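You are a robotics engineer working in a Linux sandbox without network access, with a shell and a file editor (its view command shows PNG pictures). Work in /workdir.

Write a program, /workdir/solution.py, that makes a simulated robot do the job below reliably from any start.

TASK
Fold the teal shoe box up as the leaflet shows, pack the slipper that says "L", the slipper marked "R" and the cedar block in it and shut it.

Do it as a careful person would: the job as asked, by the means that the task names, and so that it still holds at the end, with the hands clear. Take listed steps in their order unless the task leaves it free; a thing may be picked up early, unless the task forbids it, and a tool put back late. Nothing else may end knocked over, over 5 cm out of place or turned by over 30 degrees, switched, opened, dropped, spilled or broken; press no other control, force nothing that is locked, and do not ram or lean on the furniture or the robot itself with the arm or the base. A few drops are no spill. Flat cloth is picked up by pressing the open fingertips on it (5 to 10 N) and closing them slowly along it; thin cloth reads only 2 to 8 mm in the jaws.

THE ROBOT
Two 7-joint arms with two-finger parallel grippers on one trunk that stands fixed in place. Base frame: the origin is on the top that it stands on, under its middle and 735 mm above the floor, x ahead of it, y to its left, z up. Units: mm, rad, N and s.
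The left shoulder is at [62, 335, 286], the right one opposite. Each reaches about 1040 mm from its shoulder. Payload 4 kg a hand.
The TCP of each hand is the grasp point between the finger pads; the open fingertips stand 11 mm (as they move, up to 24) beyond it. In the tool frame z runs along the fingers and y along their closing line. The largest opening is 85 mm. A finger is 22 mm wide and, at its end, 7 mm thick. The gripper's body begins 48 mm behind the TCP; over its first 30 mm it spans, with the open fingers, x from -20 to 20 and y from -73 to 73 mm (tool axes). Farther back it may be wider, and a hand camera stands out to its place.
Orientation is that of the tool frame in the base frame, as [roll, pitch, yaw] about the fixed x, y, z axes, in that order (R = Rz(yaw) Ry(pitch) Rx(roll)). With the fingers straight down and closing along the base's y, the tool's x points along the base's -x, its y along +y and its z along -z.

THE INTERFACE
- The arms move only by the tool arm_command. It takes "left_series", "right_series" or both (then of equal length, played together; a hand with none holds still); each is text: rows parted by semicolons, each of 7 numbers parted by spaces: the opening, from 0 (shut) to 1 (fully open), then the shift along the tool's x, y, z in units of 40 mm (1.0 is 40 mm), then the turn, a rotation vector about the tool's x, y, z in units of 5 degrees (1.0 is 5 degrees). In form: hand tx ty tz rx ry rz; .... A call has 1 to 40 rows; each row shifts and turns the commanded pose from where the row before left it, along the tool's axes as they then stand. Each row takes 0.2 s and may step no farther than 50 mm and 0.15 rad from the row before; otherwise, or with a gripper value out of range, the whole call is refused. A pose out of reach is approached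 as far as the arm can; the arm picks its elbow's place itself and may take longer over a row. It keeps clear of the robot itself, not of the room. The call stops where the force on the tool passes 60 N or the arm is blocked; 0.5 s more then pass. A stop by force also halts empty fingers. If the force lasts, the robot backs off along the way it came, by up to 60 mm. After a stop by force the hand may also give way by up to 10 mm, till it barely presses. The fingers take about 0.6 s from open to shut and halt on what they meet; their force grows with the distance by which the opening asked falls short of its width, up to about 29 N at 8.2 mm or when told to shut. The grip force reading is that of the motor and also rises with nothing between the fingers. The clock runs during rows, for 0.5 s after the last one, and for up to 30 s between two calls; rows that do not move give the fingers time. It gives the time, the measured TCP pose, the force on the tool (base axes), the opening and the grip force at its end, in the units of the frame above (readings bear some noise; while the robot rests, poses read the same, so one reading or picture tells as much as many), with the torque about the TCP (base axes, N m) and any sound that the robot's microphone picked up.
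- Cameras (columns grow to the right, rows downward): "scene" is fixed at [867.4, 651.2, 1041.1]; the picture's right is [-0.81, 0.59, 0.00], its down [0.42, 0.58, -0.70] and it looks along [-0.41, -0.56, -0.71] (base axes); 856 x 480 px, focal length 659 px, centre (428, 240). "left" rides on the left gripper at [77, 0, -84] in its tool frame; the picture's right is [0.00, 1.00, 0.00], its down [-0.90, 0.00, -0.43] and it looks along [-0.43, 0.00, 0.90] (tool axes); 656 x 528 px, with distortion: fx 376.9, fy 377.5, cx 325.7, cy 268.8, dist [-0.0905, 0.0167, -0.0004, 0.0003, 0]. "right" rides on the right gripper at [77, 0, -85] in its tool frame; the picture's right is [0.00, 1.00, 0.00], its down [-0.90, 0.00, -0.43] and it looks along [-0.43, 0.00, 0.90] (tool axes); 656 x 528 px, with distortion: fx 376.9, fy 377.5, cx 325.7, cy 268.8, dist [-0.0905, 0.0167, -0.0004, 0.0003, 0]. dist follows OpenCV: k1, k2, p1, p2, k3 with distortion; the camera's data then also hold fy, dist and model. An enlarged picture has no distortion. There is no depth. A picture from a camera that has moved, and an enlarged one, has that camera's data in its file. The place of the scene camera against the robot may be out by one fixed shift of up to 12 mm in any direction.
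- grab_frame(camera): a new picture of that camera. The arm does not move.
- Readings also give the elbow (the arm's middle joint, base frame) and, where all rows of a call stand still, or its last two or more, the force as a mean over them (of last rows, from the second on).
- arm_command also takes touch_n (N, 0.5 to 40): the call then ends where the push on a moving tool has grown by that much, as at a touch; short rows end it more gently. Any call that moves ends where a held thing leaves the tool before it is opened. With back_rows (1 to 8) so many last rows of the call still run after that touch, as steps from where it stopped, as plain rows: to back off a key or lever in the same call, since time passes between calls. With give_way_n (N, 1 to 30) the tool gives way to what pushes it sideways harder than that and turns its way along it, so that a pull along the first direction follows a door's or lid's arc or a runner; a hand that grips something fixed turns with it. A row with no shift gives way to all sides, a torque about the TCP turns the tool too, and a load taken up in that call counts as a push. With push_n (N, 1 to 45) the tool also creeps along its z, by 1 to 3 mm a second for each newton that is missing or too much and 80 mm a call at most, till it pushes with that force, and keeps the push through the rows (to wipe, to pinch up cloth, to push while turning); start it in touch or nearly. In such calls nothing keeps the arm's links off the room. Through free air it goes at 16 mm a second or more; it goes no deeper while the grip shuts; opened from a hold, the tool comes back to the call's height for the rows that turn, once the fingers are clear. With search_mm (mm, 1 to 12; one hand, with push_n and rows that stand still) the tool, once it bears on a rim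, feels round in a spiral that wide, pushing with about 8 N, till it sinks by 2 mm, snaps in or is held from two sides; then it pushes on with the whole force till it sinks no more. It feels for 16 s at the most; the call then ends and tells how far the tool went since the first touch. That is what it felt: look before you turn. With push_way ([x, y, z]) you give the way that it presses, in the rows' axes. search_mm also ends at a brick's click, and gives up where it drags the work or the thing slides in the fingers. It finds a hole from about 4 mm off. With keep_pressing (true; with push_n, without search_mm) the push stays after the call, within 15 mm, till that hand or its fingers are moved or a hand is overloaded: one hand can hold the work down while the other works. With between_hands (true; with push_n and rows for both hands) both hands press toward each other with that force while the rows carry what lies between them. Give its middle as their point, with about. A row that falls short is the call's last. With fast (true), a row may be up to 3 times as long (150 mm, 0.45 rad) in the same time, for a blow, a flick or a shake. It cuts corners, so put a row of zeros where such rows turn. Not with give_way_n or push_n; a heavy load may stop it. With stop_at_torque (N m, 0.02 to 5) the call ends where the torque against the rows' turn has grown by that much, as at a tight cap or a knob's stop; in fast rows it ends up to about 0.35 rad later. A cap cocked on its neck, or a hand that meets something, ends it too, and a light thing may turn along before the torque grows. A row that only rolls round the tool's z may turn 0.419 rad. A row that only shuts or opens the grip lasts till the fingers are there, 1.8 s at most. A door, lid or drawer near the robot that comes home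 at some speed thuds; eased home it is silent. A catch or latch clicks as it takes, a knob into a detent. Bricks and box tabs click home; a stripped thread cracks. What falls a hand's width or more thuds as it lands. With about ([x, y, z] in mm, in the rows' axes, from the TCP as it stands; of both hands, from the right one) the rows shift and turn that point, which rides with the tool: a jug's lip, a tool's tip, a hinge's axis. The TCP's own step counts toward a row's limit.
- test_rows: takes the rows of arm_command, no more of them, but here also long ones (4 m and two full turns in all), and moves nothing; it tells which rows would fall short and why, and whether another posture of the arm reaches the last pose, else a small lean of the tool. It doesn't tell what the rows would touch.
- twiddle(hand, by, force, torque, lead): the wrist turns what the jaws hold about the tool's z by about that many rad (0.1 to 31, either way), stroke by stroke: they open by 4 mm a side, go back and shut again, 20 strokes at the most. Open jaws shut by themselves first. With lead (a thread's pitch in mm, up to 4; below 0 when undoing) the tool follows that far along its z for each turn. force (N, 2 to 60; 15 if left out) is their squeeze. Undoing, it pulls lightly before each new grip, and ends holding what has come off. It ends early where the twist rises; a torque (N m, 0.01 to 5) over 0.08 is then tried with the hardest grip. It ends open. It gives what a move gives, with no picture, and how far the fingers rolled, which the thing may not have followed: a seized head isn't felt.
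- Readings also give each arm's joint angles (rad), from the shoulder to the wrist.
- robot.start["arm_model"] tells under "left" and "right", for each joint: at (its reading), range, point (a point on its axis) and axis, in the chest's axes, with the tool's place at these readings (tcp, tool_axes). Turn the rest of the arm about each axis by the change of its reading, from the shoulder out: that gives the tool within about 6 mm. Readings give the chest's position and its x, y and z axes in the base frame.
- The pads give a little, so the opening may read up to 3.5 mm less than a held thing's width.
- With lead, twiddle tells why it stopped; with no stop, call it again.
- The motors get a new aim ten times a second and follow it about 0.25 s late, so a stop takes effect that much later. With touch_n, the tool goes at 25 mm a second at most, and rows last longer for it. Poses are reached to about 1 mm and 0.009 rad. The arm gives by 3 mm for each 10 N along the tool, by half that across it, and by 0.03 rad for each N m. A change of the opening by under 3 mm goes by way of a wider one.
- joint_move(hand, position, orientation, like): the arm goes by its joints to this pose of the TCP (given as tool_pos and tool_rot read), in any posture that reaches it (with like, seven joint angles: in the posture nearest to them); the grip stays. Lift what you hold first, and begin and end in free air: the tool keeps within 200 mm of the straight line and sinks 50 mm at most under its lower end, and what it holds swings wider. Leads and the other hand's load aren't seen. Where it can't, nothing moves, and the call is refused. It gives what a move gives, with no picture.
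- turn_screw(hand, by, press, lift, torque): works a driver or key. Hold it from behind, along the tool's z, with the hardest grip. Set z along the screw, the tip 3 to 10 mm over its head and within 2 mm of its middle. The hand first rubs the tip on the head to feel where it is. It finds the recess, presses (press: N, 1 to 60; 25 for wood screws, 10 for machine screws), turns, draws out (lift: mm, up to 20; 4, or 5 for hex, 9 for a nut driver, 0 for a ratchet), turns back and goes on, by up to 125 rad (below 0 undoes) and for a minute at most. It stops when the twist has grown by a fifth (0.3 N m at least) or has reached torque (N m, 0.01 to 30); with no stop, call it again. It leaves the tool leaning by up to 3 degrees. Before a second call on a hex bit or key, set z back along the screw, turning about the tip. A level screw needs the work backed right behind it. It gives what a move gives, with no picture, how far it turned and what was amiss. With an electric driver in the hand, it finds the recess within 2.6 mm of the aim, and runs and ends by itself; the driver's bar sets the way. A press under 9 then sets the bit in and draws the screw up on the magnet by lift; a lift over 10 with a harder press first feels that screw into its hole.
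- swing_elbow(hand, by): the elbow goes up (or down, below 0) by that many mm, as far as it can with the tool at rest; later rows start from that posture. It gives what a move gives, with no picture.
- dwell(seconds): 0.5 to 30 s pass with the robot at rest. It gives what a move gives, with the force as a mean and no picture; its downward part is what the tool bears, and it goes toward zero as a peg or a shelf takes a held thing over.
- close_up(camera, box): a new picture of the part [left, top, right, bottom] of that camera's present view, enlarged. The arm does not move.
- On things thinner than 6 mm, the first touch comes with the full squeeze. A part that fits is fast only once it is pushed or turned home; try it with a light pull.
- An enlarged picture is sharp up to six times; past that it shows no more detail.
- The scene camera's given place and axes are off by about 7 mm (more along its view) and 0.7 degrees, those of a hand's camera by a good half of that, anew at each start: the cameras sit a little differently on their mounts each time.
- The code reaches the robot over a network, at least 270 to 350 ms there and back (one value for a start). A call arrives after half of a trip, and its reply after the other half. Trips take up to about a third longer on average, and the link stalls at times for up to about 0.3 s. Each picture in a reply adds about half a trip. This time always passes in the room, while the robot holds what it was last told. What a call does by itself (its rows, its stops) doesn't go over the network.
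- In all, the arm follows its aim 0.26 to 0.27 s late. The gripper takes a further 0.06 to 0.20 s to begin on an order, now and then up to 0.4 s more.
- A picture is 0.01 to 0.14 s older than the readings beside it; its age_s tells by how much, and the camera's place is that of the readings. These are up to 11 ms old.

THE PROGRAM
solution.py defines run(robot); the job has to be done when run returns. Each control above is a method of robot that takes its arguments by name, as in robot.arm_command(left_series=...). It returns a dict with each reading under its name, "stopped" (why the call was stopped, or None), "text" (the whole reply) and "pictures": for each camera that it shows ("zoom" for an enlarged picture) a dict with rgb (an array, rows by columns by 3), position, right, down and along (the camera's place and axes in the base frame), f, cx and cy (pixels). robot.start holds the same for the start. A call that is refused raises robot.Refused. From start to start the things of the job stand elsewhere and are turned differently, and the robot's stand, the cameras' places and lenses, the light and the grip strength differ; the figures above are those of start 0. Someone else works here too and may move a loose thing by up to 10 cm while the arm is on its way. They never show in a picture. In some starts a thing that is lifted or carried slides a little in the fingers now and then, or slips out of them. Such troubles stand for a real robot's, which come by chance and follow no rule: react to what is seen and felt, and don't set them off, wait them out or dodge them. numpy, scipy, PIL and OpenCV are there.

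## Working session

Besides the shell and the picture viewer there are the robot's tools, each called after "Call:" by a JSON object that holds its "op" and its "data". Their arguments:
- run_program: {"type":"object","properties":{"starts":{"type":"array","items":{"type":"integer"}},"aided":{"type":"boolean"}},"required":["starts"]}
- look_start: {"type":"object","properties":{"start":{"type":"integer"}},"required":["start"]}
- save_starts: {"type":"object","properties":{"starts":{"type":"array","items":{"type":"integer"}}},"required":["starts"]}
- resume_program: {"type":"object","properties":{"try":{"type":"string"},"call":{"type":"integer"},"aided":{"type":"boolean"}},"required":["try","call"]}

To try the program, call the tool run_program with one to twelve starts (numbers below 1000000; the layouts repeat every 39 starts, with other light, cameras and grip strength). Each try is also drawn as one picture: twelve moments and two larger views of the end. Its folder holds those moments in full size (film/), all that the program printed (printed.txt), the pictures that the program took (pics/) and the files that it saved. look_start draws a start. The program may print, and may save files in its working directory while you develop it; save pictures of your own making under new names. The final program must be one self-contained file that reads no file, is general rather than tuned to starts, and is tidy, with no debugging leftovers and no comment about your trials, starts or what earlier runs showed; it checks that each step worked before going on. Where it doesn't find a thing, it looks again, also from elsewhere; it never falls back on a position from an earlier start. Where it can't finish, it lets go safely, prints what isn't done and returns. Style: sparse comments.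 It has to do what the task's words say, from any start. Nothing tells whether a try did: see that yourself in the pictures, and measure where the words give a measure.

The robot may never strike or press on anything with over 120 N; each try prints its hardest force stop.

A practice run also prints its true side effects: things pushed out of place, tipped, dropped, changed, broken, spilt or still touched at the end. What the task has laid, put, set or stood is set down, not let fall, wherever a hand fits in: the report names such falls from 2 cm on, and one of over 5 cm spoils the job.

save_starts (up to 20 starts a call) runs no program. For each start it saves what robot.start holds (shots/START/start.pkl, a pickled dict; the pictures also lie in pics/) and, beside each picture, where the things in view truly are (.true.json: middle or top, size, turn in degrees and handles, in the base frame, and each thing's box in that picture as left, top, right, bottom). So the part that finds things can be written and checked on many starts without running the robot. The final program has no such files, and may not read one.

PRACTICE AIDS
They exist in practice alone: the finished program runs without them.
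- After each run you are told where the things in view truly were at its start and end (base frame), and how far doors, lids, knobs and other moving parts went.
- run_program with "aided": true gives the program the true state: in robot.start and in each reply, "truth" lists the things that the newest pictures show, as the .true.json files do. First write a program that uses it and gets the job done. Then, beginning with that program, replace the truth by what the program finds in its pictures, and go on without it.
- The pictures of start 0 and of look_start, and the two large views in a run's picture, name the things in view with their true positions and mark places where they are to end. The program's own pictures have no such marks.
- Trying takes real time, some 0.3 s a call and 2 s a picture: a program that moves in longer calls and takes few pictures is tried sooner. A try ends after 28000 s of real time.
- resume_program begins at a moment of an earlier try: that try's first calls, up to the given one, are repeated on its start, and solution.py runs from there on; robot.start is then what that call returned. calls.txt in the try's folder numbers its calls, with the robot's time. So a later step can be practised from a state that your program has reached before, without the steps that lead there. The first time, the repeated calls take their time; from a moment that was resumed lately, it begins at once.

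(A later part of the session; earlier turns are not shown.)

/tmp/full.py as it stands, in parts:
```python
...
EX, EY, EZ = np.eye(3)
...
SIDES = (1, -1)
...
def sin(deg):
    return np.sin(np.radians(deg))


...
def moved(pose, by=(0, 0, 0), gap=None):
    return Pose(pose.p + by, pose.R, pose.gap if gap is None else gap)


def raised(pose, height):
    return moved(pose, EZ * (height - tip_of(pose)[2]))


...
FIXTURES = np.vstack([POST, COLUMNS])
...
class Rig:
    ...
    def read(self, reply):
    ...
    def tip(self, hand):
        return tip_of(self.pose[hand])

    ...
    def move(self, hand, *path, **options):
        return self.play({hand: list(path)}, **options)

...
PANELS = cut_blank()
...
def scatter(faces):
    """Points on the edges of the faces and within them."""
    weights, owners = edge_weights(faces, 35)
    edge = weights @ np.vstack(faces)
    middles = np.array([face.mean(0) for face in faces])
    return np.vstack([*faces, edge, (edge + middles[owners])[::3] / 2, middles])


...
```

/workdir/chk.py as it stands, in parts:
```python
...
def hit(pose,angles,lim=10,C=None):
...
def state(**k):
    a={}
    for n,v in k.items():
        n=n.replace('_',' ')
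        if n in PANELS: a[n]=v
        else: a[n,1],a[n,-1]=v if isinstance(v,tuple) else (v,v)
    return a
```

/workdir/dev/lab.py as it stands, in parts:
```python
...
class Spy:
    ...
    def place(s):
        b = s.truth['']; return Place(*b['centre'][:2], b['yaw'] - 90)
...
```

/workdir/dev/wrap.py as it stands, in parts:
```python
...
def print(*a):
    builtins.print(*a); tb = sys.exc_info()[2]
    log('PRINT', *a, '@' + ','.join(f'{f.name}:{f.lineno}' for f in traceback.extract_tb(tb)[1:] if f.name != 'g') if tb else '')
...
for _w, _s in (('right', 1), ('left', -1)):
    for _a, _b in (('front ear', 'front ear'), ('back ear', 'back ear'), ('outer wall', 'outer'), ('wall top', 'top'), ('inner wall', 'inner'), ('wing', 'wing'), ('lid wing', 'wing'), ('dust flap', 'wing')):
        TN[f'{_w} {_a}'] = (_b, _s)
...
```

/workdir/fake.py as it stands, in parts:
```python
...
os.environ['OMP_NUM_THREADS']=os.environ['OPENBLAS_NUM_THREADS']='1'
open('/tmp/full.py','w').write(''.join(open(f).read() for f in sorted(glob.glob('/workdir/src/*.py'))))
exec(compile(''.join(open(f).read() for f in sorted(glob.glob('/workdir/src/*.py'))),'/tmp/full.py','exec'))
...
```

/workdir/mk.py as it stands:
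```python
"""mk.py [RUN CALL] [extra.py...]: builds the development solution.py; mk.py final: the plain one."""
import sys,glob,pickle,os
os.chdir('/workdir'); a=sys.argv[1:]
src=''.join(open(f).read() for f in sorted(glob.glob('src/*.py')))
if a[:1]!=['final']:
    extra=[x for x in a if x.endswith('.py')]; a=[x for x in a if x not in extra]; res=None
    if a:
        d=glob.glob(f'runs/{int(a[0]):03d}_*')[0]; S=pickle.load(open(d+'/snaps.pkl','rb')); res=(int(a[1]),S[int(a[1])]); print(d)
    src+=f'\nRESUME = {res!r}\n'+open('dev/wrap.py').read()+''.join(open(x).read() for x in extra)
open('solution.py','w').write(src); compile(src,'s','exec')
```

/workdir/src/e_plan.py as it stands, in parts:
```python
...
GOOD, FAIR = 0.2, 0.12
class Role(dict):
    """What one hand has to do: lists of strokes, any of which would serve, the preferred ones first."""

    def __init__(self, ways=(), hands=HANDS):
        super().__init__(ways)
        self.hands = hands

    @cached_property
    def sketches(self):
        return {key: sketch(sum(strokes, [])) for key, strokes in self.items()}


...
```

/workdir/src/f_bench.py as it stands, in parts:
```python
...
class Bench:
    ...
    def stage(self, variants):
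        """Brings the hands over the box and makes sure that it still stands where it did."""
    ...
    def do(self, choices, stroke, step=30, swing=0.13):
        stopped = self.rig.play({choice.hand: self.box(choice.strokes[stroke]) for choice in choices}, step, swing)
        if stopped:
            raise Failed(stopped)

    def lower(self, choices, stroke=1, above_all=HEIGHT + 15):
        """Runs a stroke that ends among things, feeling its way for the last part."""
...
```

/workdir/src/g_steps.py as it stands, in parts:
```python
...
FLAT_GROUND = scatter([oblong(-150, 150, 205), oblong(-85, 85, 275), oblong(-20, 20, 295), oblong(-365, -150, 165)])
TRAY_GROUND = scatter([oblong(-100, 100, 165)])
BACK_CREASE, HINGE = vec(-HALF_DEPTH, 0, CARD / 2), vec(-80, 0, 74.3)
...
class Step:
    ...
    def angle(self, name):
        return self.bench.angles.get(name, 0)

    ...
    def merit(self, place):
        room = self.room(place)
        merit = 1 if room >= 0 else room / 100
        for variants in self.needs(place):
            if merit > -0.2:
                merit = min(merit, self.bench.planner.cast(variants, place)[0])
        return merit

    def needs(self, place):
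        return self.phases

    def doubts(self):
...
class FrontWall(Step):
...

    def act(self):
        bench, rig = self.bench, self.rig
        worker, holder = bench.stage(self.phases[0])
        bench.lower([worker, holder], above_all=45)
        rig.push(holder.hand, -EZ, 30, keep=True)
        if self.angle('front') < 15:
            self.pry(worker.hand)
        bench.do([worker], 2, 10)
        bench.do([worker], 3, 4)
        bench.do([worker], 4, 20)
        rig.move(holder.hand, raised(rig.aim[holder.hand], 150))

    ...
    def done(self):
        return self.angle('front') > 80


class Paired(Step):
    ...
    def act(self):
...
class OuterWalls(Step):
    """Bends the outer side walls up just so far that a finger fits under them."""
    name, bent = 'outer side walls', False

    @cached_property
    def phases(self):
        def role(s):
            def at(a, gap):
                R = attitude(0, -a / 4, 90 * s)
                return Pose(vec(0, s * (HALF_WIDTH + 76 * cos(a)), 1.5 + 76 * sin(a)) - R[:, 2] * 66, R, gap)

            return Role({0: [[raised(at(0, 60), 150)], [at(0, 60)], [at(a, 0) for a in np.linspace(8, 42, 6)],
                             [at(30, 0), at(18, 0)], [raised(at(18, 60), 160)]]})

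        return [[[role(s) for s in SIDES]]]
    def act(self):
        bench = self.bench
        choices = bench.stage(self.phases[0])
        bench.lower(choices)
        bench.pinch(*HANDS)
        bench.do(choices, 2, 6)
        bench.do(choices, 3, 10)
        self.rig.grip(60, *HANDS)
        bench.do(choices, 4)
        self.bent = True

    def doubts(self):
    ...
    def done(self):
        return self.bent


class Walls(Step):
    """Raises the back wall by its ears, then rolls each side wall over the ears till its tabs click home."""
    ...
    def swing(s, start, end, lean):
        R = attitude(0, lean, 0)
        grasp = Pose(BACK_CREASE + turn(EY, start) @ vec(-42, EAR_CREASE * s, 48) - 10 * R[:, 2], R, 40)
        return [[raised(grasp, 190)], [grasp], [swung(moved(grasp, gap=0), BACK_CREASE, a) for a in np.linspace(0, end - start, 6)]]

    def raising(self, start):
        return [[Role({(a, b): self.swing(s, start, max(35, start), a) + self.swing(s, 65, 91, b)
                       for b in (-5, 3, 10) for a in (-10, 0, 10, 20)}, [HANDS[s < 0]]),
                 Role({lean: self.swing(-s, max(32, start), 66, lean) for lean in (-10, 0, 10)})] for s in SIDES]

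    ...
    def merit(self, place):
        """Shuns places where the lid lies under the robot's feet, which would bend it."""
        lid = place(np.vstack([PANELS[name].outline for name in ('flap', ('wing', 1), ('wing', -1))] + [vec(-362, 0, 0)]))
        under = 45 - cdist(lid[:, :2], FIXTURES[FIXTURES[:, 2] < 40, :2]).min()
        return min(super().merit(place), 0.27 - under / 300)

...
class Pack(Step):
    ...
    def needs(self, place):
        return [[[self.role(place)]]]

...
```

View /tmp/m.png

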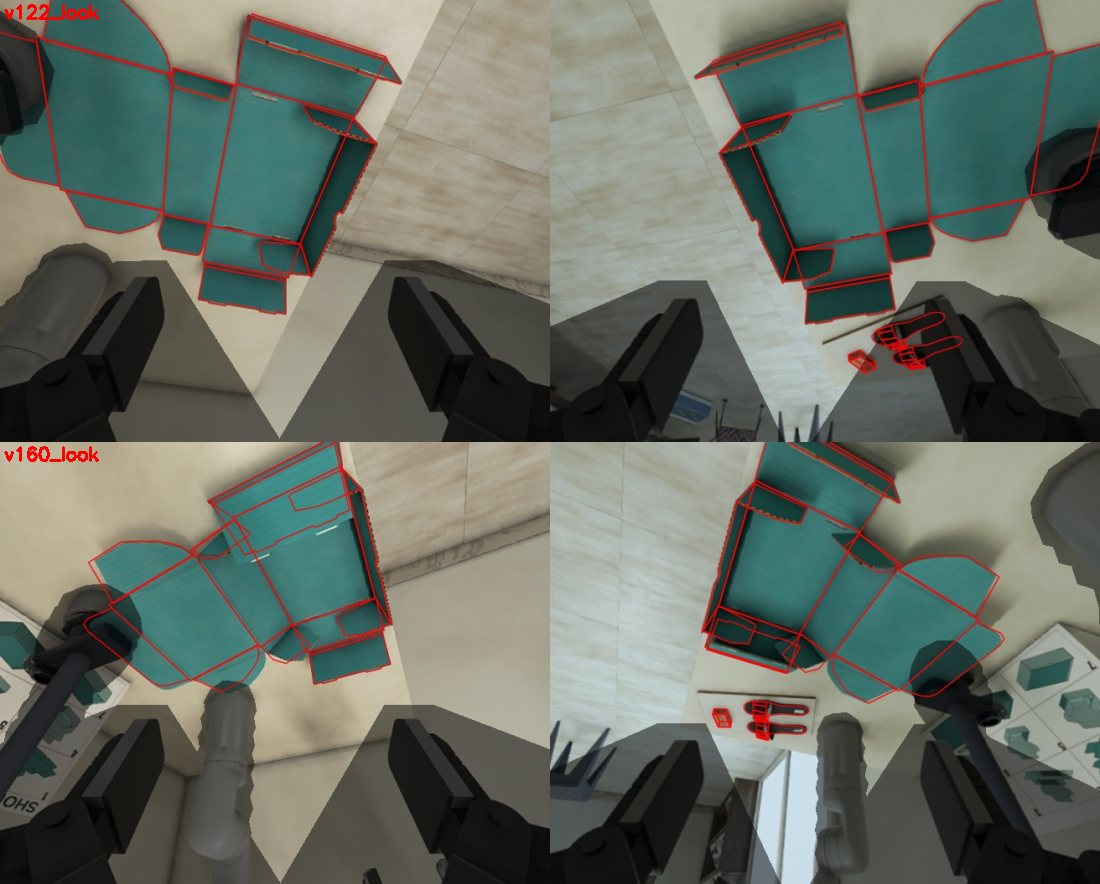

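```bash
cd /workdir && d=runs/044_start14; ls $d/film; grep -n "enter" $d/trace.txt | grep -v arm_c | grep -v joint | sed -n 20,30p | cut -c1-200; cat chk.py; grep -n "def back_up" -A28 dev/ops.py | tail -32
```

```text
00_0s.png
01_25s.png
02_56s.png
03_81s.png
04_112s.png
05_142s.png
06_179s.png
07_227s.png
08_292s.png
09_368s.png
10_446s.png
11_528s.png
123:   enter [('left', (105, 12), 0.3), ('right', (-105, 12), 0.3)]
128:   enter [('left', 0, 0.29), ('right', 0, 0.29)]
138:   enter [('left', (105, 12), 0.29), ('right', (-105, 12), 0.29)]
143:   enter [('right', (20, -5), 0.28), ('left', -10, 0.29)]
165:   enter [('left', 10, 0.28)]
178:   enter [('left', (65, 25), 0.3), ('right', (-65, 25), 0.3)]
185:   enter [('left', (35, 90), 0.3)]
194:   enter [('left', (90, 12), 0.29), ('right', (-105, 12), 0.3)]
198:   enter [('left', (90, 12), 0.3), ('right', (-90, 12), 0.3)]
203:   enter [('left', (-10, -5), 0.3), ('right', -10, 0.3)]
225:   enter [('left', (90, 12), 0.29), ('right', (-105, 12), 0.29)]
import pickle,sys
for f in ('a_core','b_arm','c_blank','d_see','e_plan'): exec(open(f'/workdir/src/{f}.py').read())
def hand_boxes(gap):
    t=tip_length(gap); g=gap/2; B=[]
    for s in (1,-1):
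        Y=lambda a,b: sorted((s*a,s*b))
        B+=[('tip',[-11,11],Y(g,g+6.5),[t-6,t]),('pad',[-11,11],Y(g,g+12.5),[t-44,t-6])]
        for k in range(6):
            u=(k+.5)/6; B.append(('link',[-20,20],Y(g*(1-u)+8*u if k<4 else 0,(g+28)*(1-u)+(62+11*gap/85)*u+3),[(t-44)*(1-(k+1)/6)-62*(k+1)/6,(t-44)*(1-k/6)-62*k/6]))
    B+=[('palm',[-20,20],[-62-11*gap/85,62+11*gap/85],[-78,-62]),('palm',[-20,20],[-30,30],[-62,-48]),('body',[-40,40],[-40,40],[-330,-78]),('aux',[-55,0],[-25,25],[-121,-80]),('cam',[0,95],[-24,24],[-125,-78])]
    return B
def cloud(angles,d=3):
    out={}
    for n,(R,sh) in fold(angles).items():
        o=PANELS[n].outline; lo,hi=o.min(0),o.max(0); poly=o[:,:2].astype(np.float32)
        pts=[(x,y,1.5) for x in np.arange(lo[0],hi[0],d) for y in np.arange(lo[1],hi[1],d) if cv2.pointPolygonTest(poly,(x,y),False)>=0]
        pts+=[a+(b-a)*t for a,b in zip(o,np.roll(o,1,0)) for t in np.linspace(0,1,int(np.linalg.norm(b-a)/d)+2)]
        out[n]=np.array(pts)@R.T+sh
    return out
def hit(pose,angles,lim=10,C=None):
    C=C or cloud(angles); res={}
    for n,P in C.items():
        L=(P-pose.p)@pose.R
        for part,*b in hand_boxes(pose.gap):
            b=np.array(b); q=np.abs(L-b.mean(1))-(b[:,1]-b[:,0])/2
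            d=(np.linalg.norm(np.maximum(q,0),axis=1)+np.minimum(q.max(1),0)).min()-1.5
            if d<lim: res[n,part]=min(res.get((n,part),99),d)
    for part,*b in hand_boxes(pose.gap):
        z=min((pose.p+pose.R@np.array(c))[2] for c in itertools.product(*b))
        if z<lim: res['table',part]=min(z,res.get(('table',part),99))
    return ' '.join(f"{n if isinstance(n,str) else n[0]+'%+d'%n[1]}/{p}:{d:.0f}" for (n,p),d in res.items())
def state(**k):
    a={}
    for n,v in k.items():
        n=n.replace('_',' ')
        if n in PANELS: a[n]=v
        else: a[n,1],a[n,-1]=v if isinstance(v,tuple) else (v,v)
    return a
74:def back_up(s):
75-    a, b = cast(*back_roles(s))
76-    prev = None
77-    for c, i in ((a, 0), (b, 0), (a, 3)):
78-        mv(c.hand, c.strokes[i] + c.strokes[i + 1], step=30); r.grip(c.hand, 0)
79-        if prev: r.grip(prev, 40); r.move(prev, moved(r.aim[prev], -r.aim[prev].R[:, 2] * 70 + EZ * 30))
80-        do(c, i + 2, 30, 0.06); prev = c.hand; setbox()
81-    r.push(prev, -EZ, 15, keep=True); rep('held', prev); setbox()
82-    return b.hand
83-def roll_role(s, x=5):
84-    role = {}
85-    for fw in (0, 10):
86-        def at(y, z, tilt, gap):
87-            R = turn(EY, fw) @ attitude(0, tilt, 90 * s); out = np.sign(R[1, 1] * s)
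88-            return tip_at(vec(x, s * y, z), R, gap, (0, out * (gap / 2 if gap else -6.5), 0))
89-        role[fw] = [[at(215, 170, 35, 0)], [at(205, 14, 35, 0)], [at(y, z, 35, 0) for y, z in [(183, 12)] + lift_arc(108, 76, range(20, 91, 10), 8)],
90-            [at(y, z, 35, 0) for y, z in ((150, 55), (175, 50), (200, 100))], [at(200, 100, 30, 85)] * 3 + [at(168, 44, 30, 85)],
91-            [at(y, z, 32, 85) for y, z in lift_arc(108, 68, range(40, 91, 10), 5)],
92-            [at(110, 63, 35, g) for g in (85, 77, 70, 62, 56)],
93-            [at(110, 54, 25, 54), at(110, 45, 12, 50)], [at(110, 40, 5, 44), at(110, 36, 0, 36)],
94-            [at(110, 35, 0, g) for g in (30, 24, 18, 12)]]
95-    return role
96-def roll(h, s, shots=(2, 4, 5, 7, 8, 9)):
97-    c = solo(h, roll_role(s))
98-    for i, st in enumerate((30, 6, 20, 20, 6, 3, 4, 3, 3), 1):
99-        do(c, i, st, 0.06)
100-        if i in shots: see('p%d' % i)
101-    r.grip(h, 0); rep('squeezed', h); see('squeezed')
102-def side_crease():
```

```bash
cd /workdir && for n in 026 027 028; do echo $n; grep -o "^[0-9]* [a-z0-9]* .*fw=[0-9]*" runs/${n}_*/log.txt | sed 's/tip.*F \[/F[/; s/Fo.*box/box/' | cut -c1-170 | head -14; done; grep -n "def front_wall" -A32 dev/ops.py | tail -36;  grep -n "def back_roles" -A14 dev/ops.py | tail -16; grep -n "def roll_role" -A40 dev/ops.py | tail -46
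```

```text
026
10 pried F[13.  -3.4  5.5] box [280, -58, 2] a13 t0 fw=39
11 over F[2.2 1.6 1.7] box [278, -60, 2] a11 t0 fw=130
12 over F[ 6.  -1.6  6.7] box [278, -60, 2] a11 t0 fw=140
13 over F[ 7.1  0.6 14.7] box [278, -60, 2] a11 t0 fw=146
14 over F[ 5.7 -1.4 18.2] box [278, -60, 2] a11 t0 fw=153
15 over F[ 2.8 -2.  19.8] box [278, -60, 2] a11 t0 fw=161
18 front F[ 0.8 -0.3  0.1] box [278, -59, 2] a11 t0 fw=89
027
5 s1 F[0.5 0.  0. ] box [278, -59, 2] a11 t0 fw=89
7 s2 F[-0.6 -0.1  1. ] box [360, -90, 2] a0 t0 fw=90
9 shifted F[ 0.3 -0.3 -0.1] box [360, -90, 2] a0 t0 fw=89
23 s1 F[0.3 0.5 1.1] box [359, -92, 2] a0 t0 fw=90
38 ear F[-0.1  0.9  0.4] box [357, -92, 2] a0 t0 fw=91
46 s5 F[-0.6  1.4  0.6] box [356, -94, 2] a0 t0 fw=90
028
5 s1 F[0.4 0.1 0.2] box [357, -92, 2] a0 t0 fw=91
9 s5 F[0.4 1.2 0.4] box [356, -92, 2] a0 t0 fw=90
11 s7 F[ 0.6 -0.5 -0.5] box [356, -91, 2] a0 t0 fw=89
39 s1 F[-0.3 -0.7 -0.7] box [360, -87, 2] a1 t0 fw=88
72:def back_roles(s):
73-    return [{(k, l): ear_swing(s, 0, 35, k) + ear_swing(s, 65, 91, l) for l in (-5, 3, 10) for k in (-10, 0, 10, 20)}, {l: ear_swing(-s, 32, 66, l) for l in (-10, 0, 10)}]
74-def back_up(s):
75-    a, b = cast(*back_roles(s))
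76-    prev = None
77-    for c, i in ((a, 0), (b, 0), (a, 3)):
78-        mv(c.hand, c.strokes[i] + c.strokes[i + 1], step=30); r.grip(c.hand, 0)
79-        if prev: r.grip(prev, 40); r.move(prev, moved(r.aim[prev], -r.aim[prev].R[:, 2] * 70 + EZ * 30))
80-        do(c, i + 2, 30, 0.06); prev = c.hand; setbox()
81-    r.push(prev, -EZ, 15, keep=True); rep('held', prev); setbox()
82-    return b.hand
83-def roll_role(s, x=5):
84-    role = {}
85-    for fw in (0, 10):
86-        def at(y, z, tilt, gap):
148-    c = solo(h, roll_role(s))
149-    for i, st in enumerate((25, 6, 5, 3, 2, 5), 1): do(c, i, st, 0.07)
150-    return c
151-def sides(h, s):
152-    roll(h, s); r.grip(h, 0); r.push(h, -EZ, 15, keep=True); setbox()
153-    o = other(h); r.grip(o, 30); r.move(o, [moved(r.aim[o], -r.aim[o].R[:, 2] * 60 + EZ * 30), raised(r.aim[o], 170)]); rep('off', o); setbox()
154-    roll(o, -s)
155-    for k in HANDS: r.grip(k, 40)
156-    r.play({k: [raised(r.aim[k], 170)] for k in HANDS}); rep('done'); setbox(); see('sides', half=260)
157-HINGE = vec(-74, 0, 74.5)
158-def lid_axes(e): return vec(-cos(e), 0, sin(e)), vec(sin(e), 0, cos(e))
159-def flap_role(e, top=65):
160-    role = {}
161-    for lean in (-15, 0):
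162-        for cam in (90, -90):
163-            C = HINGE + 145 * lid_axes(e - 6)[0]; R = attitude(cam, lean, 0)
164-            g = Pose(C - R[:, 2] * 55, R, 85)
165-            turned = [swung(moved(g, gap=0), C, EY, a) for a in np.linspace(0, top - lean, 7)]
166-            rest = moved(swung(g, C, EY, 15 - lean), gap=0)
167-            role[lean, cam] = [[moved(g, EZ * 60)], [g], turned + [rest], [moved(rest, -rest.R[:, 2] * 70, 60)]]
168-    return role
169-def wing_pose(s, e, a, gap, beta=30, along=106, out=44):
170-    u, n = lid_axes(e); w = s * EY * cos(a) + n * sin(a)
171-    z = -(u * cos(beta) + w * sin(beta)); x = w * cos(beta) - u * sin(beta)
172-    return Pose(HINGE + s * 97.5 * EY + along * u + out * w - 12 * z, np.array([x, np.cross(z, x), z]).T, gap)
173-def wing_role(s, e, last=130):
174-    g = wing_pose(s, 85, 0, 0)
175-    corner = lambda k: 116 * (lid_axes(k)[0] - lid_axes(85)[0])
176-    first = moved(g, corner(e) + EX * 10, 85)
--
210:def roll_role(s, x=0):
211-    role = {}
212-    for fw in (0, 10):
213-        def at(y, z, tilt, gap, lean=fw):
214-            R = turn(EY, lean) @ attitude(0, tilt, 90 * s); out = np.sign(R[1, 1] * s)
215-            return tip_at(vec(x, s * y, z), R, gap, (0, out * gap / 2, 0))
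216-        role[fw] = [[at(260, 130, 40, 85)], [at(255, 85, 40, 85), at(192, 6, 40, 85)],
217-            [at(175, 6, 40, 85)] + [at(108 + 65 * cos(a) + 2 * sin(a), 65 * sin(a) - 3, 40 - a / 18, 85) for a in range(20, 91, 10)],
218-            [at(110, 62, 35, g) for g in (77, 70, 62, 56)] + [at(110, 54, 25, 54), at(110, 45, 12, 52), at(110, 36, 0, 50, 12), at(115, 23, -8, 48, 15)],
219-            [at(115 - 5 * t, 23 - t, 8 * t - 8, 48 - 42 * t, 15) for t in np.linspace(0, 1, 13)] + [at(105, 22, 0, 0, 15)] * 2,
220-            [at(112, 22, 0, 14, 15)] * 2 + [at(112, 16, 0, 14, 15)] + [at(109.75, 16, 0, 9.5, 15)] * 3, [at(109.75, -7, 0, 9.5, 15)] * 2, [at(109.75, 12, 0, 9.5, 15)]]
221-    return role
222-def roll(h, s):
223-    c = solo(h, roll_role(s))
224-    for i, st in enumerate((25, 6, 5, 3, 3, 2, 5), 1): do(c, i, st, 0.07)
225-    return c
```

```bash
cd /workdir && cat runs/026_*/log.txt | cut -c1-200 | sed -n 4,20p; grep -n "over" -B14 -A6 runs/026_*/solution.py | tail -42; sed -n 14,20p runs/026_*/calls.txt
```

```text
11 over tip [ 47.6 -44.4  43.3] g0.0 F [2.2 1.6 1.7] Fo [-3.5  2.5 28.1] box [278, -60, 2] a11 t0 fw=130
12 over tip [ 40.5 -44.5  37.5] g0.0 F [ 6.  -1.6  6.7] Fo [-3.5  4.1 28.5] box [278, -60, 2] a11 t0 fw=140 lfe=-8 rfe=-8
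13 over tip [ 36.8 -44.4  32.6] g0.0 F [ 7.1  0.6 14.7] Fo [-3.5  2.9 29.1] box [278, -60, 2] a11 t0 fw=146 lfe=-22 rfe=-22
14 over tip [ 33.  -44.3  26.6] g0.0 F [ 5.7 -1.4 18.2] Fo [-3.   2.6 28.6] box [278, -60, 2] a11 t0 fw=153 lfe=-47 rfe=-47
15 over tip [ 30.  -44.2  19.5] g0.0 F [ 2.8 -2.  19.8] Fo [-4.3  1.8 28.3] box [278, -60, 2] a11 t0 fw=161 lfe=-76 rfe=-76
18 front tip [102.8 -44.9 149.2] g0.0 F [ 0.8 -0.3  0.1] Fo [ 0.5  0.5 -0.5] box [278, -59, 2] a11 t0 fw=89 lfe=-38 rfe=-38
543-    w, o = cast(role, holds([(-70, -90 * s)], leans=(0, 15, 22))); hold(o); h = w.hand
544-    mv(h, w.path[1], step=30); pry(h, 90 * s, 70)
545:    mv(h, w.path[2:8], step=10); rep('over', h)
546-    r.push(h, -EZ, 8, [r.aim[h]] * 8); rep('flat', h)
547-    mv(h, w.path[8:], step=20); up(o.hand, 150); rep('ear', h); setbox()
548-def front_ear(s, top=168):
549-    role = {}
550-    for cam in (90 * s, 0, 180):
551-        def on(a, z=28):
552-            d = vec(-sin(a), s * cos(a), 0); n = vec(cos(a), s * sin(a), 0)
553-            return tip_at(vec(74, 105 * s, z) + 45 * d + n * (1.5 + 12 * (abs(cos(a)) + abs(sin(a)))), attitude(cam))
554-        role[cam] = [on(-45, 150), on(-45)] + [on(a) for a in (0, 30, 60, 90, 120, 145, top, 145, 115, 80)] + [on(80, 150)]
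555-    w, o = cast(role, pinches([-70 * s], low=8)); h = w.hand
556-    mv(o.hand, o.path[1:4], step=30); r.grip(o.hand, 0); r.push(o.hand, -EZ, 20, keep=True); rep('pinch', o.hand); setbox()
557:    mv(h, w.path[1], step=30); mv(h, w.path[2:9], step=10); rep('over', h)
558-    mv(h, w.path[9:], step=20); r.grip(o.hand, 70); up(o.hand, 150); rep('ear', h); setbox()
559-def both(cs_, sl, **kw): return r.play({c.hand: box(c.path[sl]) for c in cs_}, **kw)
560-def back_ears(top=165, bite=2.5):
561-    roles = []
562-    for s in SIDES:
563-        role = {}
--
710-        mv(h, path[:2], step=30); r.grip(h, 0); rep('pinch', h)
711-        if prev: r.grip(prev, 40); r.move(prev, moved(r.aim[prev], -r.aim[prev].R[:, 2] * 60 + box.R[:, 0] * 30))
712-        mv(h, path[2:], swing=0.06); rep('swung', h); see('swung', half=280); prev = h
713-    r.push(h, -EZ, 15, keep=True); rep('held', h); setbox()
714-    return b.hand
715-def front_wall(top=172):
716-    def on(a, y, flip): return face(vec(74 + 52 * cos(a) + 1.5 * sin(a), y, 1.5 + 52 * sin(a) - 1.5 * cos(a)), 0, flip)
717-    best = []
718-    for s in SIDES:
719-        role = {f: [face(vec(154, -30 * s, 150), 0, f), face(vec(154, -30 * s, 6), 0, f), on(70, -30 * s, f), on(90, 45 * s, f)] + [on(a, 45 * s, f) for a in (110, 130, 145, 155, 165, top, 150, 120, 95, 70)] + [face(vec(100, 45 * s, 150), 0, f)] for f in (0, 180)}
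720-        roles = [role, holds([(-30, -62 * s)])]
721-        best.append((pl.cast(roles, box)[0], s, roles))
722-    w, o = cast(*max(best)[2]); hold(o); h = w.hand
723-    mv(h, w.path[1], step=30); pry(h, 0, 73)
724:    mv(h, w.path[2:6], step=10); rep('over', h)
725:    for i in range(6, 10): mv(h, w.path[i], step=6); rep('over', h)
726:    see('over')
727-    mv(h, w.path[10:], step=20); up(o.hand, 150); rep('front', h); setbox(); see('rest')
728-def run(robot):
729-    setup(robot); front_wall()
14 39.8 s arm_command
15 41.0 s arm_command
16 41.4 s close_up
17 45.1 s arm_command
18 46.8 s arm_command
19 47.1 s close_up
```

```bash
cd /workdir && cat runs/028_*/log.txt | sed 's/Fo \[[^]]*\]//; s/  */ /g' | cut -c1-170 | sed -n 5,40p; echo; cat runs/033_*/log.txt | sed 's/Fo \[[^]]*\]//; s/  */ /g' | cut -c1-200 | head -30
```

```text
8 s4 tip [ -1.5 275.2 0.5] g0.0 F [-0.6 0.2 -0.4] box [357, -91, 2] a0 t0 liw=8 lwt=6 riw=6 rwt=7
9 s5 tip [ -0.2 197. 64.6] g0.0 F [0.4 1.2 0.4] box [356, -92, 2] a0 t0 fw=90 liw=59 low=7 lwt=25 riw=22 row=7 rwt=60
10 s6 tip [ 1. 144.6 8.6] g0.0 F [-1.4 2.2 4.6] box [356, -91, 2] a0 t0 lfe=86 liw=154 low=0 lwt=23 rfe=111 riw=20 row=0 rwt=155
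11 s7 tip [ -0.4 211.3 149.7] g0.0 F [ 0.6 -0.5 -0.5] box [356, -91, 2] a0 t0 fw=89 liw=80 lwt=11 rfe=87 riw=9 rwt=81
cast 0.32 [('left', 0, 0.29), ('right', 0, 0.29)] 0.0s
14 s1 tip [ -0.5 184.1 47.3] g50.4 F [-0.2 0.5 -0.1] box [356, -91, 2] a0 t0 
15 pinch tip [ -0.4 184.7 43.4] g2.8 F [0.8 1.5 0.6] box [355, -88, 2] a0 t0 lbe=86 lwt=10 rbe=87 rfe=86 riw=8 rwt=82
16 s2 tip [ -0.2 159.5 93.6] g2.8 F [0.9 3.9 0.2] box [355, -93, 7] a0 t3 liw=50 low=45 riw=2 row=30 rwt=66
19 s3 tip [ -0.7 176.9 67.7] g2.8 F [ 0. 2.4 -0.4] box [355, -88, 2] a0 t0 liw=68 low=18 riw=5 row=19 rwt=70
21 s4 tip [ -0.2 177. 162.4] g60.3 F [0.7 0.9 0.7] box [355, -88, 2] a0 t0 riw=7 row=12 rwt=71
cast 0.29 [('left', (-10, -5), 0.3), ('right', 10, 0.27)] 0.1s
26 s2 tip [-86.1 104.8 52. ] g2.6 F [ 0.1 -1.3 0. ] box [356, -88, 2] a0 t0 bw=31 l=-35 rbe=90
31 s2 tip [ -56.8 -105.6 51.7] g3.3 F [-2. -2.1 8.1] box [358, -87, 2] a1 t1 bw=63 lbe=90 llw=1 low=17 l=-34 rbe=88
36 s5 tip [-29.6 105.6 30.9] g2.9 F [0.9 1.2 2.2] box [359, -87, 2] a1 t0 bw=88 lbe=87 rbe=90 row=11
37 held tip [-30.1 105.3 30.2] g3.2 F [ 2.1 3.8 15.9] box [360, -87, 2] a1 t0 bw=89
solo right 0 0.29
39 s1 tip [ 6. -157.8 37.5] g85.2 F [-0.3 -0.7 -0.7] box [360, -87, 2] a1 t0 fw=88 l=-44
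41 s2 tip [ 4.1 -141.1 36.6] g85.2 F [-0.4 -0.9 -0.4] box [360, -87, 2] a1 t0 liw=78 low=18
42 s3 tip [ 5.8 -75.8 86.5] g85.2 F [ 0.3 -1.9 0.2] box [360, -87, 2] a1 t0 lbe=90 lfe=89 low=88
44 s4 tip [ 5.1 -88. 78.6] g56.2 F [ 0.7 -1.7 -0.7] box [360, -86, 2] a1 t0 bw=90 low=87 rbe=91
45 s5 tip [ 5.2 -86.5 50.8] g49.6 F [-0.3 -1.7 -0.2] box [360, -86, 2] a1 t0 liw=108 lwt=14
47 s6 tip [ 4.7 -91.6 36.8] g36.5 F [ 0.3 2. -0.4] box [360, -86, 2] a1 t0 lfe=90 liw=129 low=89 lwt=16
49 s7 tip [ 4.8 -101.9 35.6] g14.7 F [-0.5 3.8 1. ] box [360, -87, 2] a1 t0 low=90 lwt=41 rbe=90
51 squeezed tip [ 4.7 -105. 35. ] g9.3 F [ 0.3 -1.8 0.2] box [360, -87, 2] a1 t0 liw=123 lwt=56

solo right 0 0.29
3 s1 tip [ 1.2 -159.4 34.1] g85.2 F [-0.2 -0.1 0.6] box [360, -87, 2] a1 t0 bw=89 fw=88 lbe=87 lfe=86 liw=68 llw=1 low=17 lwt=10 l=-44 rbe=90 rfe=86 riw=7 row=11 rwt=71
4 s2 tip [ -0.2 -75.7 87.1] g85.2 F [ 0.6 -1.7 -1.3] box [360, -87, 2] a1 t0 lbe=90 lfe=90 liw=77 low=88
 >> 5 arm_command ['stopped in row 20 (right hand): the held thing left the tool; the commanded pose is now the measured one']
5 s3 tip [ 0.2 -93.9 23.7] g47.8 F [ 1.6 -3.3 1. ] box [361, -86, 2] a2 t0 liw=131 low=90 lwt=22 rbe=91
6 s4 tip [ -0.7 -105.4 21. ] g8.9 F [-0.4 0.2 -1.3] box [360, -87, 2] a1 t0 bw=90 liw=123 lwt=56 rbe=90
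7 s5 tip [ -1.6 -105. 15.5] g10.8 F [ 0.2 -0.7 0.8] box [360, -88, 2] a1 t0 liw=122
 >> 8 arm_command ['stopped in row 5 (right hand): the held thing left the tool; the commanded pose is now the measured one']
 >> 9 arm_command ['heard: click, click']
9 s6 tip [ 0.8 -105.4 7.4] g9.9 F [-8. -3. 40.1] box [360, -88, 2] a1 t0 liw=93 lwt=88
10 s7 tip [ -0.3 -105.8 11.3] g9.4 F [-1.1 0.7 -2.5] box [360, -88, 3] a1 t1 lwt=87
14 off tip [-34.4 106.6 165.7] g30.0 F [ 0.1 -0.4 0.2] box [361, -87, 2] a1 t0 bw=85 lwt=88 l=-43 rbe=88
solo left 0 0.29
17 s1 tip [ -0.3 160.2 33.4] g85.1 F [ 0.4 0.8 -0.6] box [360, -87, 2] a1 t0 
18 s2 tip [ 0.4 76.3 86.7] g85.1 F [ 0.3 0.8 -0.3] box [361, -87, 2] a1 t0 rbe=89 rfe=89 riw=8 row=87 rwt=81
19 s3 tip [ 1.2 91.5 25.2] g49.7 F [-0.5 4.5 10.4] box [361, -87, 2] a1 t0 rbe=92 rfe=90 riw=50 row=90 rwt=99
20 s4 tip [ 0.4 105.3 24.8] g9.4 F [0.5 1.3 3.8] box [361, -87, 2] a1 t0 rbe=90 riw=108 rwt=72
 >> 21 arm_command ['heard: click, click']
21 s5 tip [ -0.6 105.3 16.5] g9.4 F [-0.1 2.6 0.7] box [361, -87, 2] a1 t0 riw=96 rwt=84
22 s6 tip [ 2.2 104.3 7. ] g9.7 F [-6.4 7.3 31.8] box [362, -88, 2] a1 t0 riw=86 rwt=94
23 s7 tip [ -0.3 104.3 10.9] g9.7 F [ 1. -0.2 -0.8] box [361, -88, 3] a1 t1 riw=87
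26 done tip [ -0.6 105.8 171.8] g40.3 F [ 0.1 -0.4 1.4] box [361, -87, 2] a1 t0 lwt=87 riw=86
34 True tip [ 28.2 487.1 299.6] g40.3 F [ 0.3 0.3 -0.6] box [361, -87, 2] a1 t0 l=-42 tf=-1
cast -0.37 [('left', (5, 0), 0.26), ('right', (5, 12), 0.25)] 0.1s
37 s1 tip [-59.1 142.8 165.8] g10.2 F [-0.1 -0.4 -0.7] box [425, -99, 2] a-6 t0 l=-36 rlw=1
39 grips tip [-58.3 142.6 165.7] g0.0 F [-0.2 -0.3 0.4] box [425, -99, 2] a-6 t0 
41 s2 tip [-21.5 113.7 159.8] g0.0 F [ 0.3 -0.3 0.1] box [425, -99, 2] a-6 t0 
43 grips tip [-21.3 113.7 160.8] g30.0 F [-0.5 -0.7 -0.3] box [425, -99, 2] a-6 t0 
44 s3 tip [ 28.8 129.8 179.6] g30.0 F [-0.1 -0.2 0.5] box [425, -99, 2] a-6 t0 
49 True tip [-95.8 492.6 299.8] g30.0 F [ 0.4 -0.5 0. ] box [425, -99, 2] a-6 t0 
```

```bash
cd /workdir && cat > /tmp/t.py <<'EOF'
exec(open('chk.py').read())
for f in ('f_bench','g_steps'): exec(open(f'src/{f}.py').read())
for start,end,leans in ((0,35,(-20,-10,0,5,10)),(32,66,(-20,-10,0,5,10)),(65,91,(-12,-5,3,10)),(46,91,(-30,-24,-15))):
    for l in leans:
        st=Walls.swing(1,start,end,l)
        S=lambda b:state(front=89,front_ear=87,back_ear=87,outer=20,top=70,inner=8,back=b)
        f=lambda t:' '.join(w for w in t.replace('back ear','be').replace('front ear','fe').split() if not w.startswith('be+1/p') and not w.startswith('be+1/t'))
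        print(start,l,'|',f(hit(st[1][0],S(start))),'|',f(hit(st[2][-1],S(end))))
EOF
python3 /tmp/t.py
```

```text
0 -20 |  | be+1/link:4 inner+1/link:8
0 -10 |  | be+1/link:5 inner+1/link:3
0 0 |  | be+1/link:6 inner+1/link:-1 inner+1/palm:4
0 5 |  | fe+1/cam:0 be+1/link:4 inner+1/link:-3 inner+1/palm:1
0 10 |  | front/cam:7 fe+1/cam:-8 be+1/link:2 inner+1/link:-3 inner+1/palm:-2
32 -20 |  | be+1/link:6 inner+1/link:6
32 -10 | inner+1/link:5 | be+1/link:4 inner+1/link:4
32 0 | inner+1/link:4 | front/cam:5 fe+1/cam:8 be+1/link:4 inner+1/link:-2 inner+1/palm:2
32 5 | inner+1/link:2 | front/cam:-2 fe+1/cam:0 be+1/link:3 inner+1/link:-2 inner+1/palm:-2
32 10 | inner+1/link:1 | front/cam:-9 fe+1/cam:-7 be+1/link:4 inner+1/link:-2 inner+1/palm:-2
65 -12 | inner+1/link:1 | fe+1/link:10 be+1/link:4 inner+1/link:-2 inner+1/palm:2
65 -5 | inner+1/link:1 | fe+1/link:5 be+1/link:6 inner+1/link:-2 inner+1/palm:-2
65 3 | inner+1/link:1 | front/cam:10 fe+1/pad:8 fe+1/link:0 be+1/link:7 inner+1/link:-2 inner+1/palm:-2
65 10 | inner+1/link:-1 | front/cam:2 fe+1/pad:4 fe+1/link:-3 fe+1/palm:9 fe+1/cam:4 be+1/link:6 inner+1/link:-2 inner+1/palm:-2
46 -30 | inner+1/link:6 | fe+1/link:9 be+1/link:4 inner+1/link:-2 inner+1/palm:1
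46 -24 | inner+1/link:5 | fe+1/link:5 be+1/link:6 inner+1/link:-2 inner+1/palm:-2
46 -15 | inner+1/link:4 | front/cam:9 fe+1/pad:7 fe+1/link:-0 be+1/link:8 inner+1/link:-2 inner+1/palm:-2
```

```bash
cd /workdir && cat > ed.py <<'EOF'
import glob
def sub(old,new,n=1):
    fs=[f for f in sorted(glob.glob('/workdir/src/*.py')) if old in open(f).read()]
    assert len(fs)==1,(old,fs); t=open(fs[0]).read(); assert n==0 or t.count(old)==n,(old,t.count(old)); open(fs[0],'w').write(t.replace(old,new))
def between(a,b,new):
    fs=[f for f in sorted(glob.glob('/workdir/src/*.py')) if a in open(f).read()]
    assert len(fs)==1,(a,fs); t=open(fs[0]).read(); assert t.count(a)==1,(a,t.count(a)); i=t.index(a); j=t.index(b,i+1) if b else len(t); open(fs[0],'w').write(t[:i]+new+t[j:])
EOF
cat > /tmp/e.py <<'EOF'
exec(open('/workdir/ed.py').read())
sub("""        bench.do([worker], 3, 4)
        bench.do([worker], 4, 20)""","""        bench.do([worker], 3, 4)
        rig.move(worker.hand, moved(rig.aim[worker.hand], -EZ * np.clip(rig.tip(worker.hand)[2] - 11.5, 0, 10)), step=2)
        bench.do([worker], 4, 20)""")
sub("return self.angle('front') > 80","return self.angle('front') > 87 - 2 * self.tried")
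sub("for b in (-5, 3, 10) for a in (-10, 0, 10, 20)}","for b in (-5, -12, 3) for a in (-10, -20, 0)}")
sub("66, lean) for lean in (-10, 0, 10)})]","66, lean) for lean in (-10, -20, -2)})]")
sub("1.5 + 76 * sin(a)) - R[:, 2] * 66","1.5 + 69 * sin(a)) - R[:, 2] * 66")
between("        lid = place(np.vstack([PANELS","    def act(self)","""        under = 55 - cdist(place(LID_GROUND)[:, :2], FIXTURES[FIXTURES[:, 2] < 40, :2]).min()
        return min(super().merit(place), max(FAIR - 0.02, GOOD - under / 150))

""")
sub("TRAY_GROUND = ","LID_GROUND = scatter([PANELS[name].outline for name in ('lid', 'flap', ('wing', 1), ('wing', -1))])\nTRAY_GROUND = ")
sub("""    name, bent = 'outer side walls', False
""","""    name = 'outer side walls'
""")
sub("""    @cached_property
    def phases(self):
        def role(s):
            def at(a, gap):""","""    def needs(self, place):
        def role(s):
            def at(a, gap):""")
sub("""            return Role({0: [[raised(at(0, 60), 150)], [at(0, 60)], [at(a, 0) for a in np.linspace(8, 42, 6)],
                             [at(30, 0), at(18, 0)], [raised(at(18, 60), 160)]]})
""","""            now = self.angle(('outer', s))
            bends = np.linspace(now, 36 if now > 9 else 42 + 4 * self.tried, 7)
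            return Role({0: [[raised(at(now, 60), 160)], [at(now, 60)], [at(a, 0) for a in bends],
                             [at(30, 0), at(18, 0)], [raised(at(18, 60), 160)]]})
""")
sub("""        choices = bench.stage(self.phases[0])
        bench.lower(choices)""","""        choices = bench.stage(self.needs(bench.box)[0])
        bench.lower(choices)""")
sub("""        self.bent = True
""","")
sub("        return self.bent","        return min(self.angle(('outer', s)) for s in SIDES) > 9")
EOF
python3 /tmp/e.py; python3 mk.py; python3 fake.py 14 3 | cut -c1-400
```

```text
14 (280,-57,13) err0.1 fw0.28 edge433 ->(358,-80,10) be0.29 fe0.26 fe0.26 iw0.30 ow0.30 bw0.24 sL0.28 sR0.28 cb0.29 tf0.17 ->(343,-5,0) sl0.21 | c204 p59 j0 563s cpu15 y-503
3 (355,-311,-1) err0.1 fw0.28 edge433 be0.27 fe0.17 fe0.21 iw0.30 ow0.30 ->(368,-205,10) bw0.12 sL0.30 sR0.28 cb0.27 tf0.17 ->(328,-80,9) sl0.11 | c206 p59 j1 565s cpu21 y-692
```

Call:
{"op": "run_program", "data": {"starts": [14,3], "aided": true}}

```text
start 14: the program ran to its end; ended at 705 s after 288 calls; force stops 0; side effects: none; picture: runs/045_start14/film.png
truly, at the start (base frame, mm): teal shoe box middle [280.0, -57.0, 2.0], turned 103.0 degrees; slipper middle [218.0, 381.0, 25.0], turned 21.0 degrees; teal shoe box inside top [276.0, -58.0, 3.0], turned 103.0 degrees; slipper middle [250.0, 293.0, 25.0], turned 18.0 degrees; cedar block middle [361.0, 383.0, 17.0], turned -66.0 degrees; teal shoe box right front ear middle [356.0, 103.0, 2.0], turned to -0.0 degrees (shut 90.0, open 0.0); teal shoe box front wall middle [388.0, -32.0, 2.0], turned to 0.0 degrees (shut 90.0, open 0.0); teal shoe box right outer wall middle [248.0, 84.0, 2.0], turned to 0.0 degrees (shut 90.0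, open 0.0); teal shoe box right wall top middle [239.0, 123.0, 2.0], turned to 0.0 degrees (shut 90.0, open 0.0); teal shoe box right inner wall middle [230.0, 162.0, 2.0], turned to 0.0 degrees (shut 90.0, open 0.0); teal shoe box left front ear middle [418.0, -168.0, 2.0], turned to -0.0 degrees (shut 90.0, open 0.0); teal shoe box right back ear middle [143.0, 54.0, 2.0], turned to 0.0 degrees (shut 90.0, open 0.0); teal shoe box back wall middle [172.0, -82.0, 2.0], turned to -0.0 degrees (shut 90.0, open 0.0); teal shoe box left outer wall middle [313.0, -198.0, 2.0], turned to 0.0 degrees (shut 90.0, open 0.0); teal shoe box left wall top middle [322.0, -237.0, 2.0], turned to 0.0 degrees (shut 90.0, open 0.0); teal shoe box left back ear middle [205.0, -217.0, 2.0], turned to 0.0 degrees (shut 90.0, open 0.0)
truly, at the end (base frame, mm): teal shoe box middle [371.0, -91.0, 2.0], turned 99.0 degrees; slipper middle [218.0, 381.0, 25.0], turned 21.0 degrees; teal shoe box inside top [367.0, -92.0, 3.0], turned 99.0 degrees; slipper middle [250.0, 293.0, 25.0], turned 18.0 degrees; cedar block middle [361.0, 383.0, 17.0], turned -66.0 degrees; teal shoe box tuck flap middle [270.0, -107.0, 251.0], turned to -1.1 degrees (shut 90.0, open 0.0); teal shoe box left lid wing middle [302.0, -228.0, 148.0], turned to -1.0 degrees (shut 90.0, open 0.0); teal shoe box right lid wing middle [264.0, 18.0, 148.0], turned to 0.9 degrees (shut 90.0, open 0.0); teal shoe box left wall top middle [387.0, -195.0, 74.0], turned to 94.7 degrees (shut 90.0, open 0.0); teal shoe box lid middle [283.0, -105.0, 146.0], turned to -2.4 degrees (shut 90.0, open 0.0); teal shoe box right wall top middle [354.0, 13.0, 75.0], turned to 77.2 degrees (shut 90.0, open 0.0); teal shoe box left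 front ear middle [428.0, -189.0, 38.0], turned to 89.6 degrees (shut 90.0, open 0.0); teal shoe box left outer wall middle [387.0, -198.0, 38.0], turned to 89.7 degrees (shut 90.0, open 0.0); teal shoe box left inner wall middle [386.0, -192.0, 38.0], turned to 85.6 degrees (shut 90.0, open 0.0); teal shoe box right front ear middle [395.0, 19.0, 38.0], turned to 89.6 degrees (shut 90.0, open 0.0); teal shoe box right inner wall middle [355.0, 9.0, 40.0], turned to 102.1 degrees (shut 90.0, open 0.0)
truly, parts that move: teal shoe box right front ear turns from 90 (shut) to 0 (open) degrees: -0 at the start, -78.8 to 167.6 on the way, 89.6 at the end; teal shoe box front wall turns from 90 (shut) to 0 (open) degrees: 0 at the start, 0 to 162.2 on the way, 88.4 at the end; teal shoe box right outer wall turns from 90 (shut) to 0 (open) degrees: 0 at the start, 0 to 90.4 on the way, 89.7 at the end; teal shoe box right wall top turns from 90 (shut) to 0 (open) degrees: 0 at the start, 0 to 85.6 on the way, 77.2 at the end; teal shoe box right inner wall turns from 90 (shut) to 0 (open) degrees: 0 at the start, 0 to 154.2 on the way, 102.1 at the end; teal shoe box left front ear turns from 90 (shut) to 0 (open) degrees: -0 at the start, -78.8 to 167.3 on the way, 89.6 at the end; teal shoe box right back ear turns from 90 (shut) to 0 (open) degrees: 0 at the start, 0 to 171.3 on the way, 89.6 at the end; teal shoe box back wall turns from 90 (shut) to 0 (open) degrees: -0 at the start, -0.4 to 91.8 on the way, 85.5 at the end
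back and side walls: the tabs did not click home
back and side walls: the tabs did not click home
back and side walls: the tabs did not click home
back and side walls: the tabs did not click home
Stopped at: back and side walls. Not done: inner side walls, back and side walls, slipper L, slipper R, cedar block, tuck flap, shutting the lid.

start 3: the program ran to its end; ended at 572 s after 247 calls; force stops 0; side effects: none; picture: runs/045_start3/film.png
truly, at the start (base frame, mm): teal shoe box middle [355.0, -311.0, 2.0], turned 89.0 degrees; slipper middle [284.0, 202.0, 25.0], turned 93.0 degrees; teal shoe box inside top [351.0, -311.0, 3.0], turned 89.0 degrees; slipper middle [378.0, 205.0, 25.0], turned 90.0 degrees; cedar block middle [326.0, 338.0, 17.0], turned 6.0 degrees; teal shoe box right front ear middle [466.0, -174.0, 2.0], turned to -0.0 degrees (shut 90.0, open 0.0); teal shoe box right outer wall middle [357.0, -166.0, 2.0], turned to 0.0 degrees (shut 90.0, open 0.0); teal shoe box right wall top middle [358.0, -126.0, 2.0], turned to 0.0 degrees (shut 90.0, open 0.0); teal shoe box right inner wall middle [359.0, -87.0, 2.0], turned to 0.0 degrees (shut 90.0, open 0.0); white work board middle [329.0, 248.0, 4.0], turned 2.0 degrees; teal shoe box front wall middle [465.0, -313.0, 2.0], turned to 0.0 degrees (shut 90.0, open 0.0); teal shoe box right back ear middle [248.0, -170.0, 2.0], turned to 0.0 degrees (shut 90.0, open 0.0); teal shoe box back wall middle [244.0, -309.0, 2.0], turned to -0.0 degrees (shut 90.0, open 0.0); teal shoe box left front ear middle [462.0, -451.0, 2.0], turned to -0.0 degrees (shut 90.0, open 0.0); teal shoe box right lid wing middle [136.0, -182.0, 2.0], turned to 0.0 degrees (shut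 90.0, open 0.0); teal shoe box left outer wall middle [352.0, -456.0, 2.0], turned to 0.0 degrees (shut 90.0, open 0.0)
truly, at the end (base frame, mm): teal shoe box middle [322.0, -398.0, 47.0], turned 71.0 degrees; slipper middle [315.0, -212.0, 17.0], turned 104.0 degrees; slipper middle [378.0, 205.0, 25.0], turned 90.0 degrees; cedar block middle [326.0, 338.0, 17.0], turned 6.0 degrees; teal shoe box right front ear middle [365.0, -302.0, 100.0], turned to 89.6 degrees (shut 90.0, open 0.0); teal shoe box right wall top middle [313.0, -284.0, 104.0], turned to 94.6 degrees (shut 90.0, open 0.0); teal shoe box front wall middle [357.0, -410.0, 121.0], turned to 88.4 degrees (shut 90.0, open 0.0); teal shoe box right outer wall middle [335.0, -288.0, 76.0], turned to 89.6 degrees (shut 90.0, open 0.0); teal shoe box right inner wall middle [333.0, -295.0, 75.0], turned to 84.8 degrees (shut 90.0, open 0.0); teal shoe box left wall top middle [246.0, -483.0, 104.0], turned to 94.5 degrees (shut 90.0, open 0.0); teal shoe box left inner wall middle [268.0, -487.0, 75.0], turned to 85.0 degrees (shut 90.0, open 0.0); teal shoe box left outer wall middle [265.0, -493.0, 76.0], turned to 89.6 degrees (shut 90.0, open 0.0); teal shoe box back wall middle [243.0, -371.0, 28.0], turned to 85.5 degrees (shut 90.0, open 0.0); teal shoe box right lid wing middle [192.0, -222.0, 37.0], turned to 1.0 degrees (shut 90.0, open 0.0)
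truly, parts that move: teal shoe box right front ear turns from 90 (shut) to 0 (open) degrees: -0 at the start, -78.8 to 167.3 on the way, 89.6 at the end; teal shoe box right outer wall turns from 90 (shut) to 0 (open) degrees: 0 at the start, 0 to 90.4 on the way, 89.6 at the end; teal shoe box right wall top turns from 90 (shut) to 0 (open) degrees: 0 at the start, 0 to 155.9 on the way, 94.6 at the end; teal shoe box right inner wall turns from 90 (shut) to 0 (open) degrees: 0 at the start, 0 to 106.2 on the way, 84.8 at the end; teal shoe box front wall turns from 90 (shut) to 0 (open) degrees: 0 at the start, 0 to 162.2 on the way, 88.4 at the end; teal shoe box right back ear turns from 90 (shut) to 0 (open) degrees: 0 at the start, 0 to 170.3 on the way, 89.6 at the end; teal shoe box back wall turns from 90 (shut) to 0 (open) degrees: -0 at the start, -0.1 to 90.9 on the way, 85.5 at the end; teal shoe box left front ear turns from 90 (shut) to 0 (open) degrees: -0 at the start, -78.8 to 167.6 on the way, 89.6 at the end
Stopped at: the box does not look as it should. Not done: slipper R, cedar block, tuck flap, shutting the lid.
```

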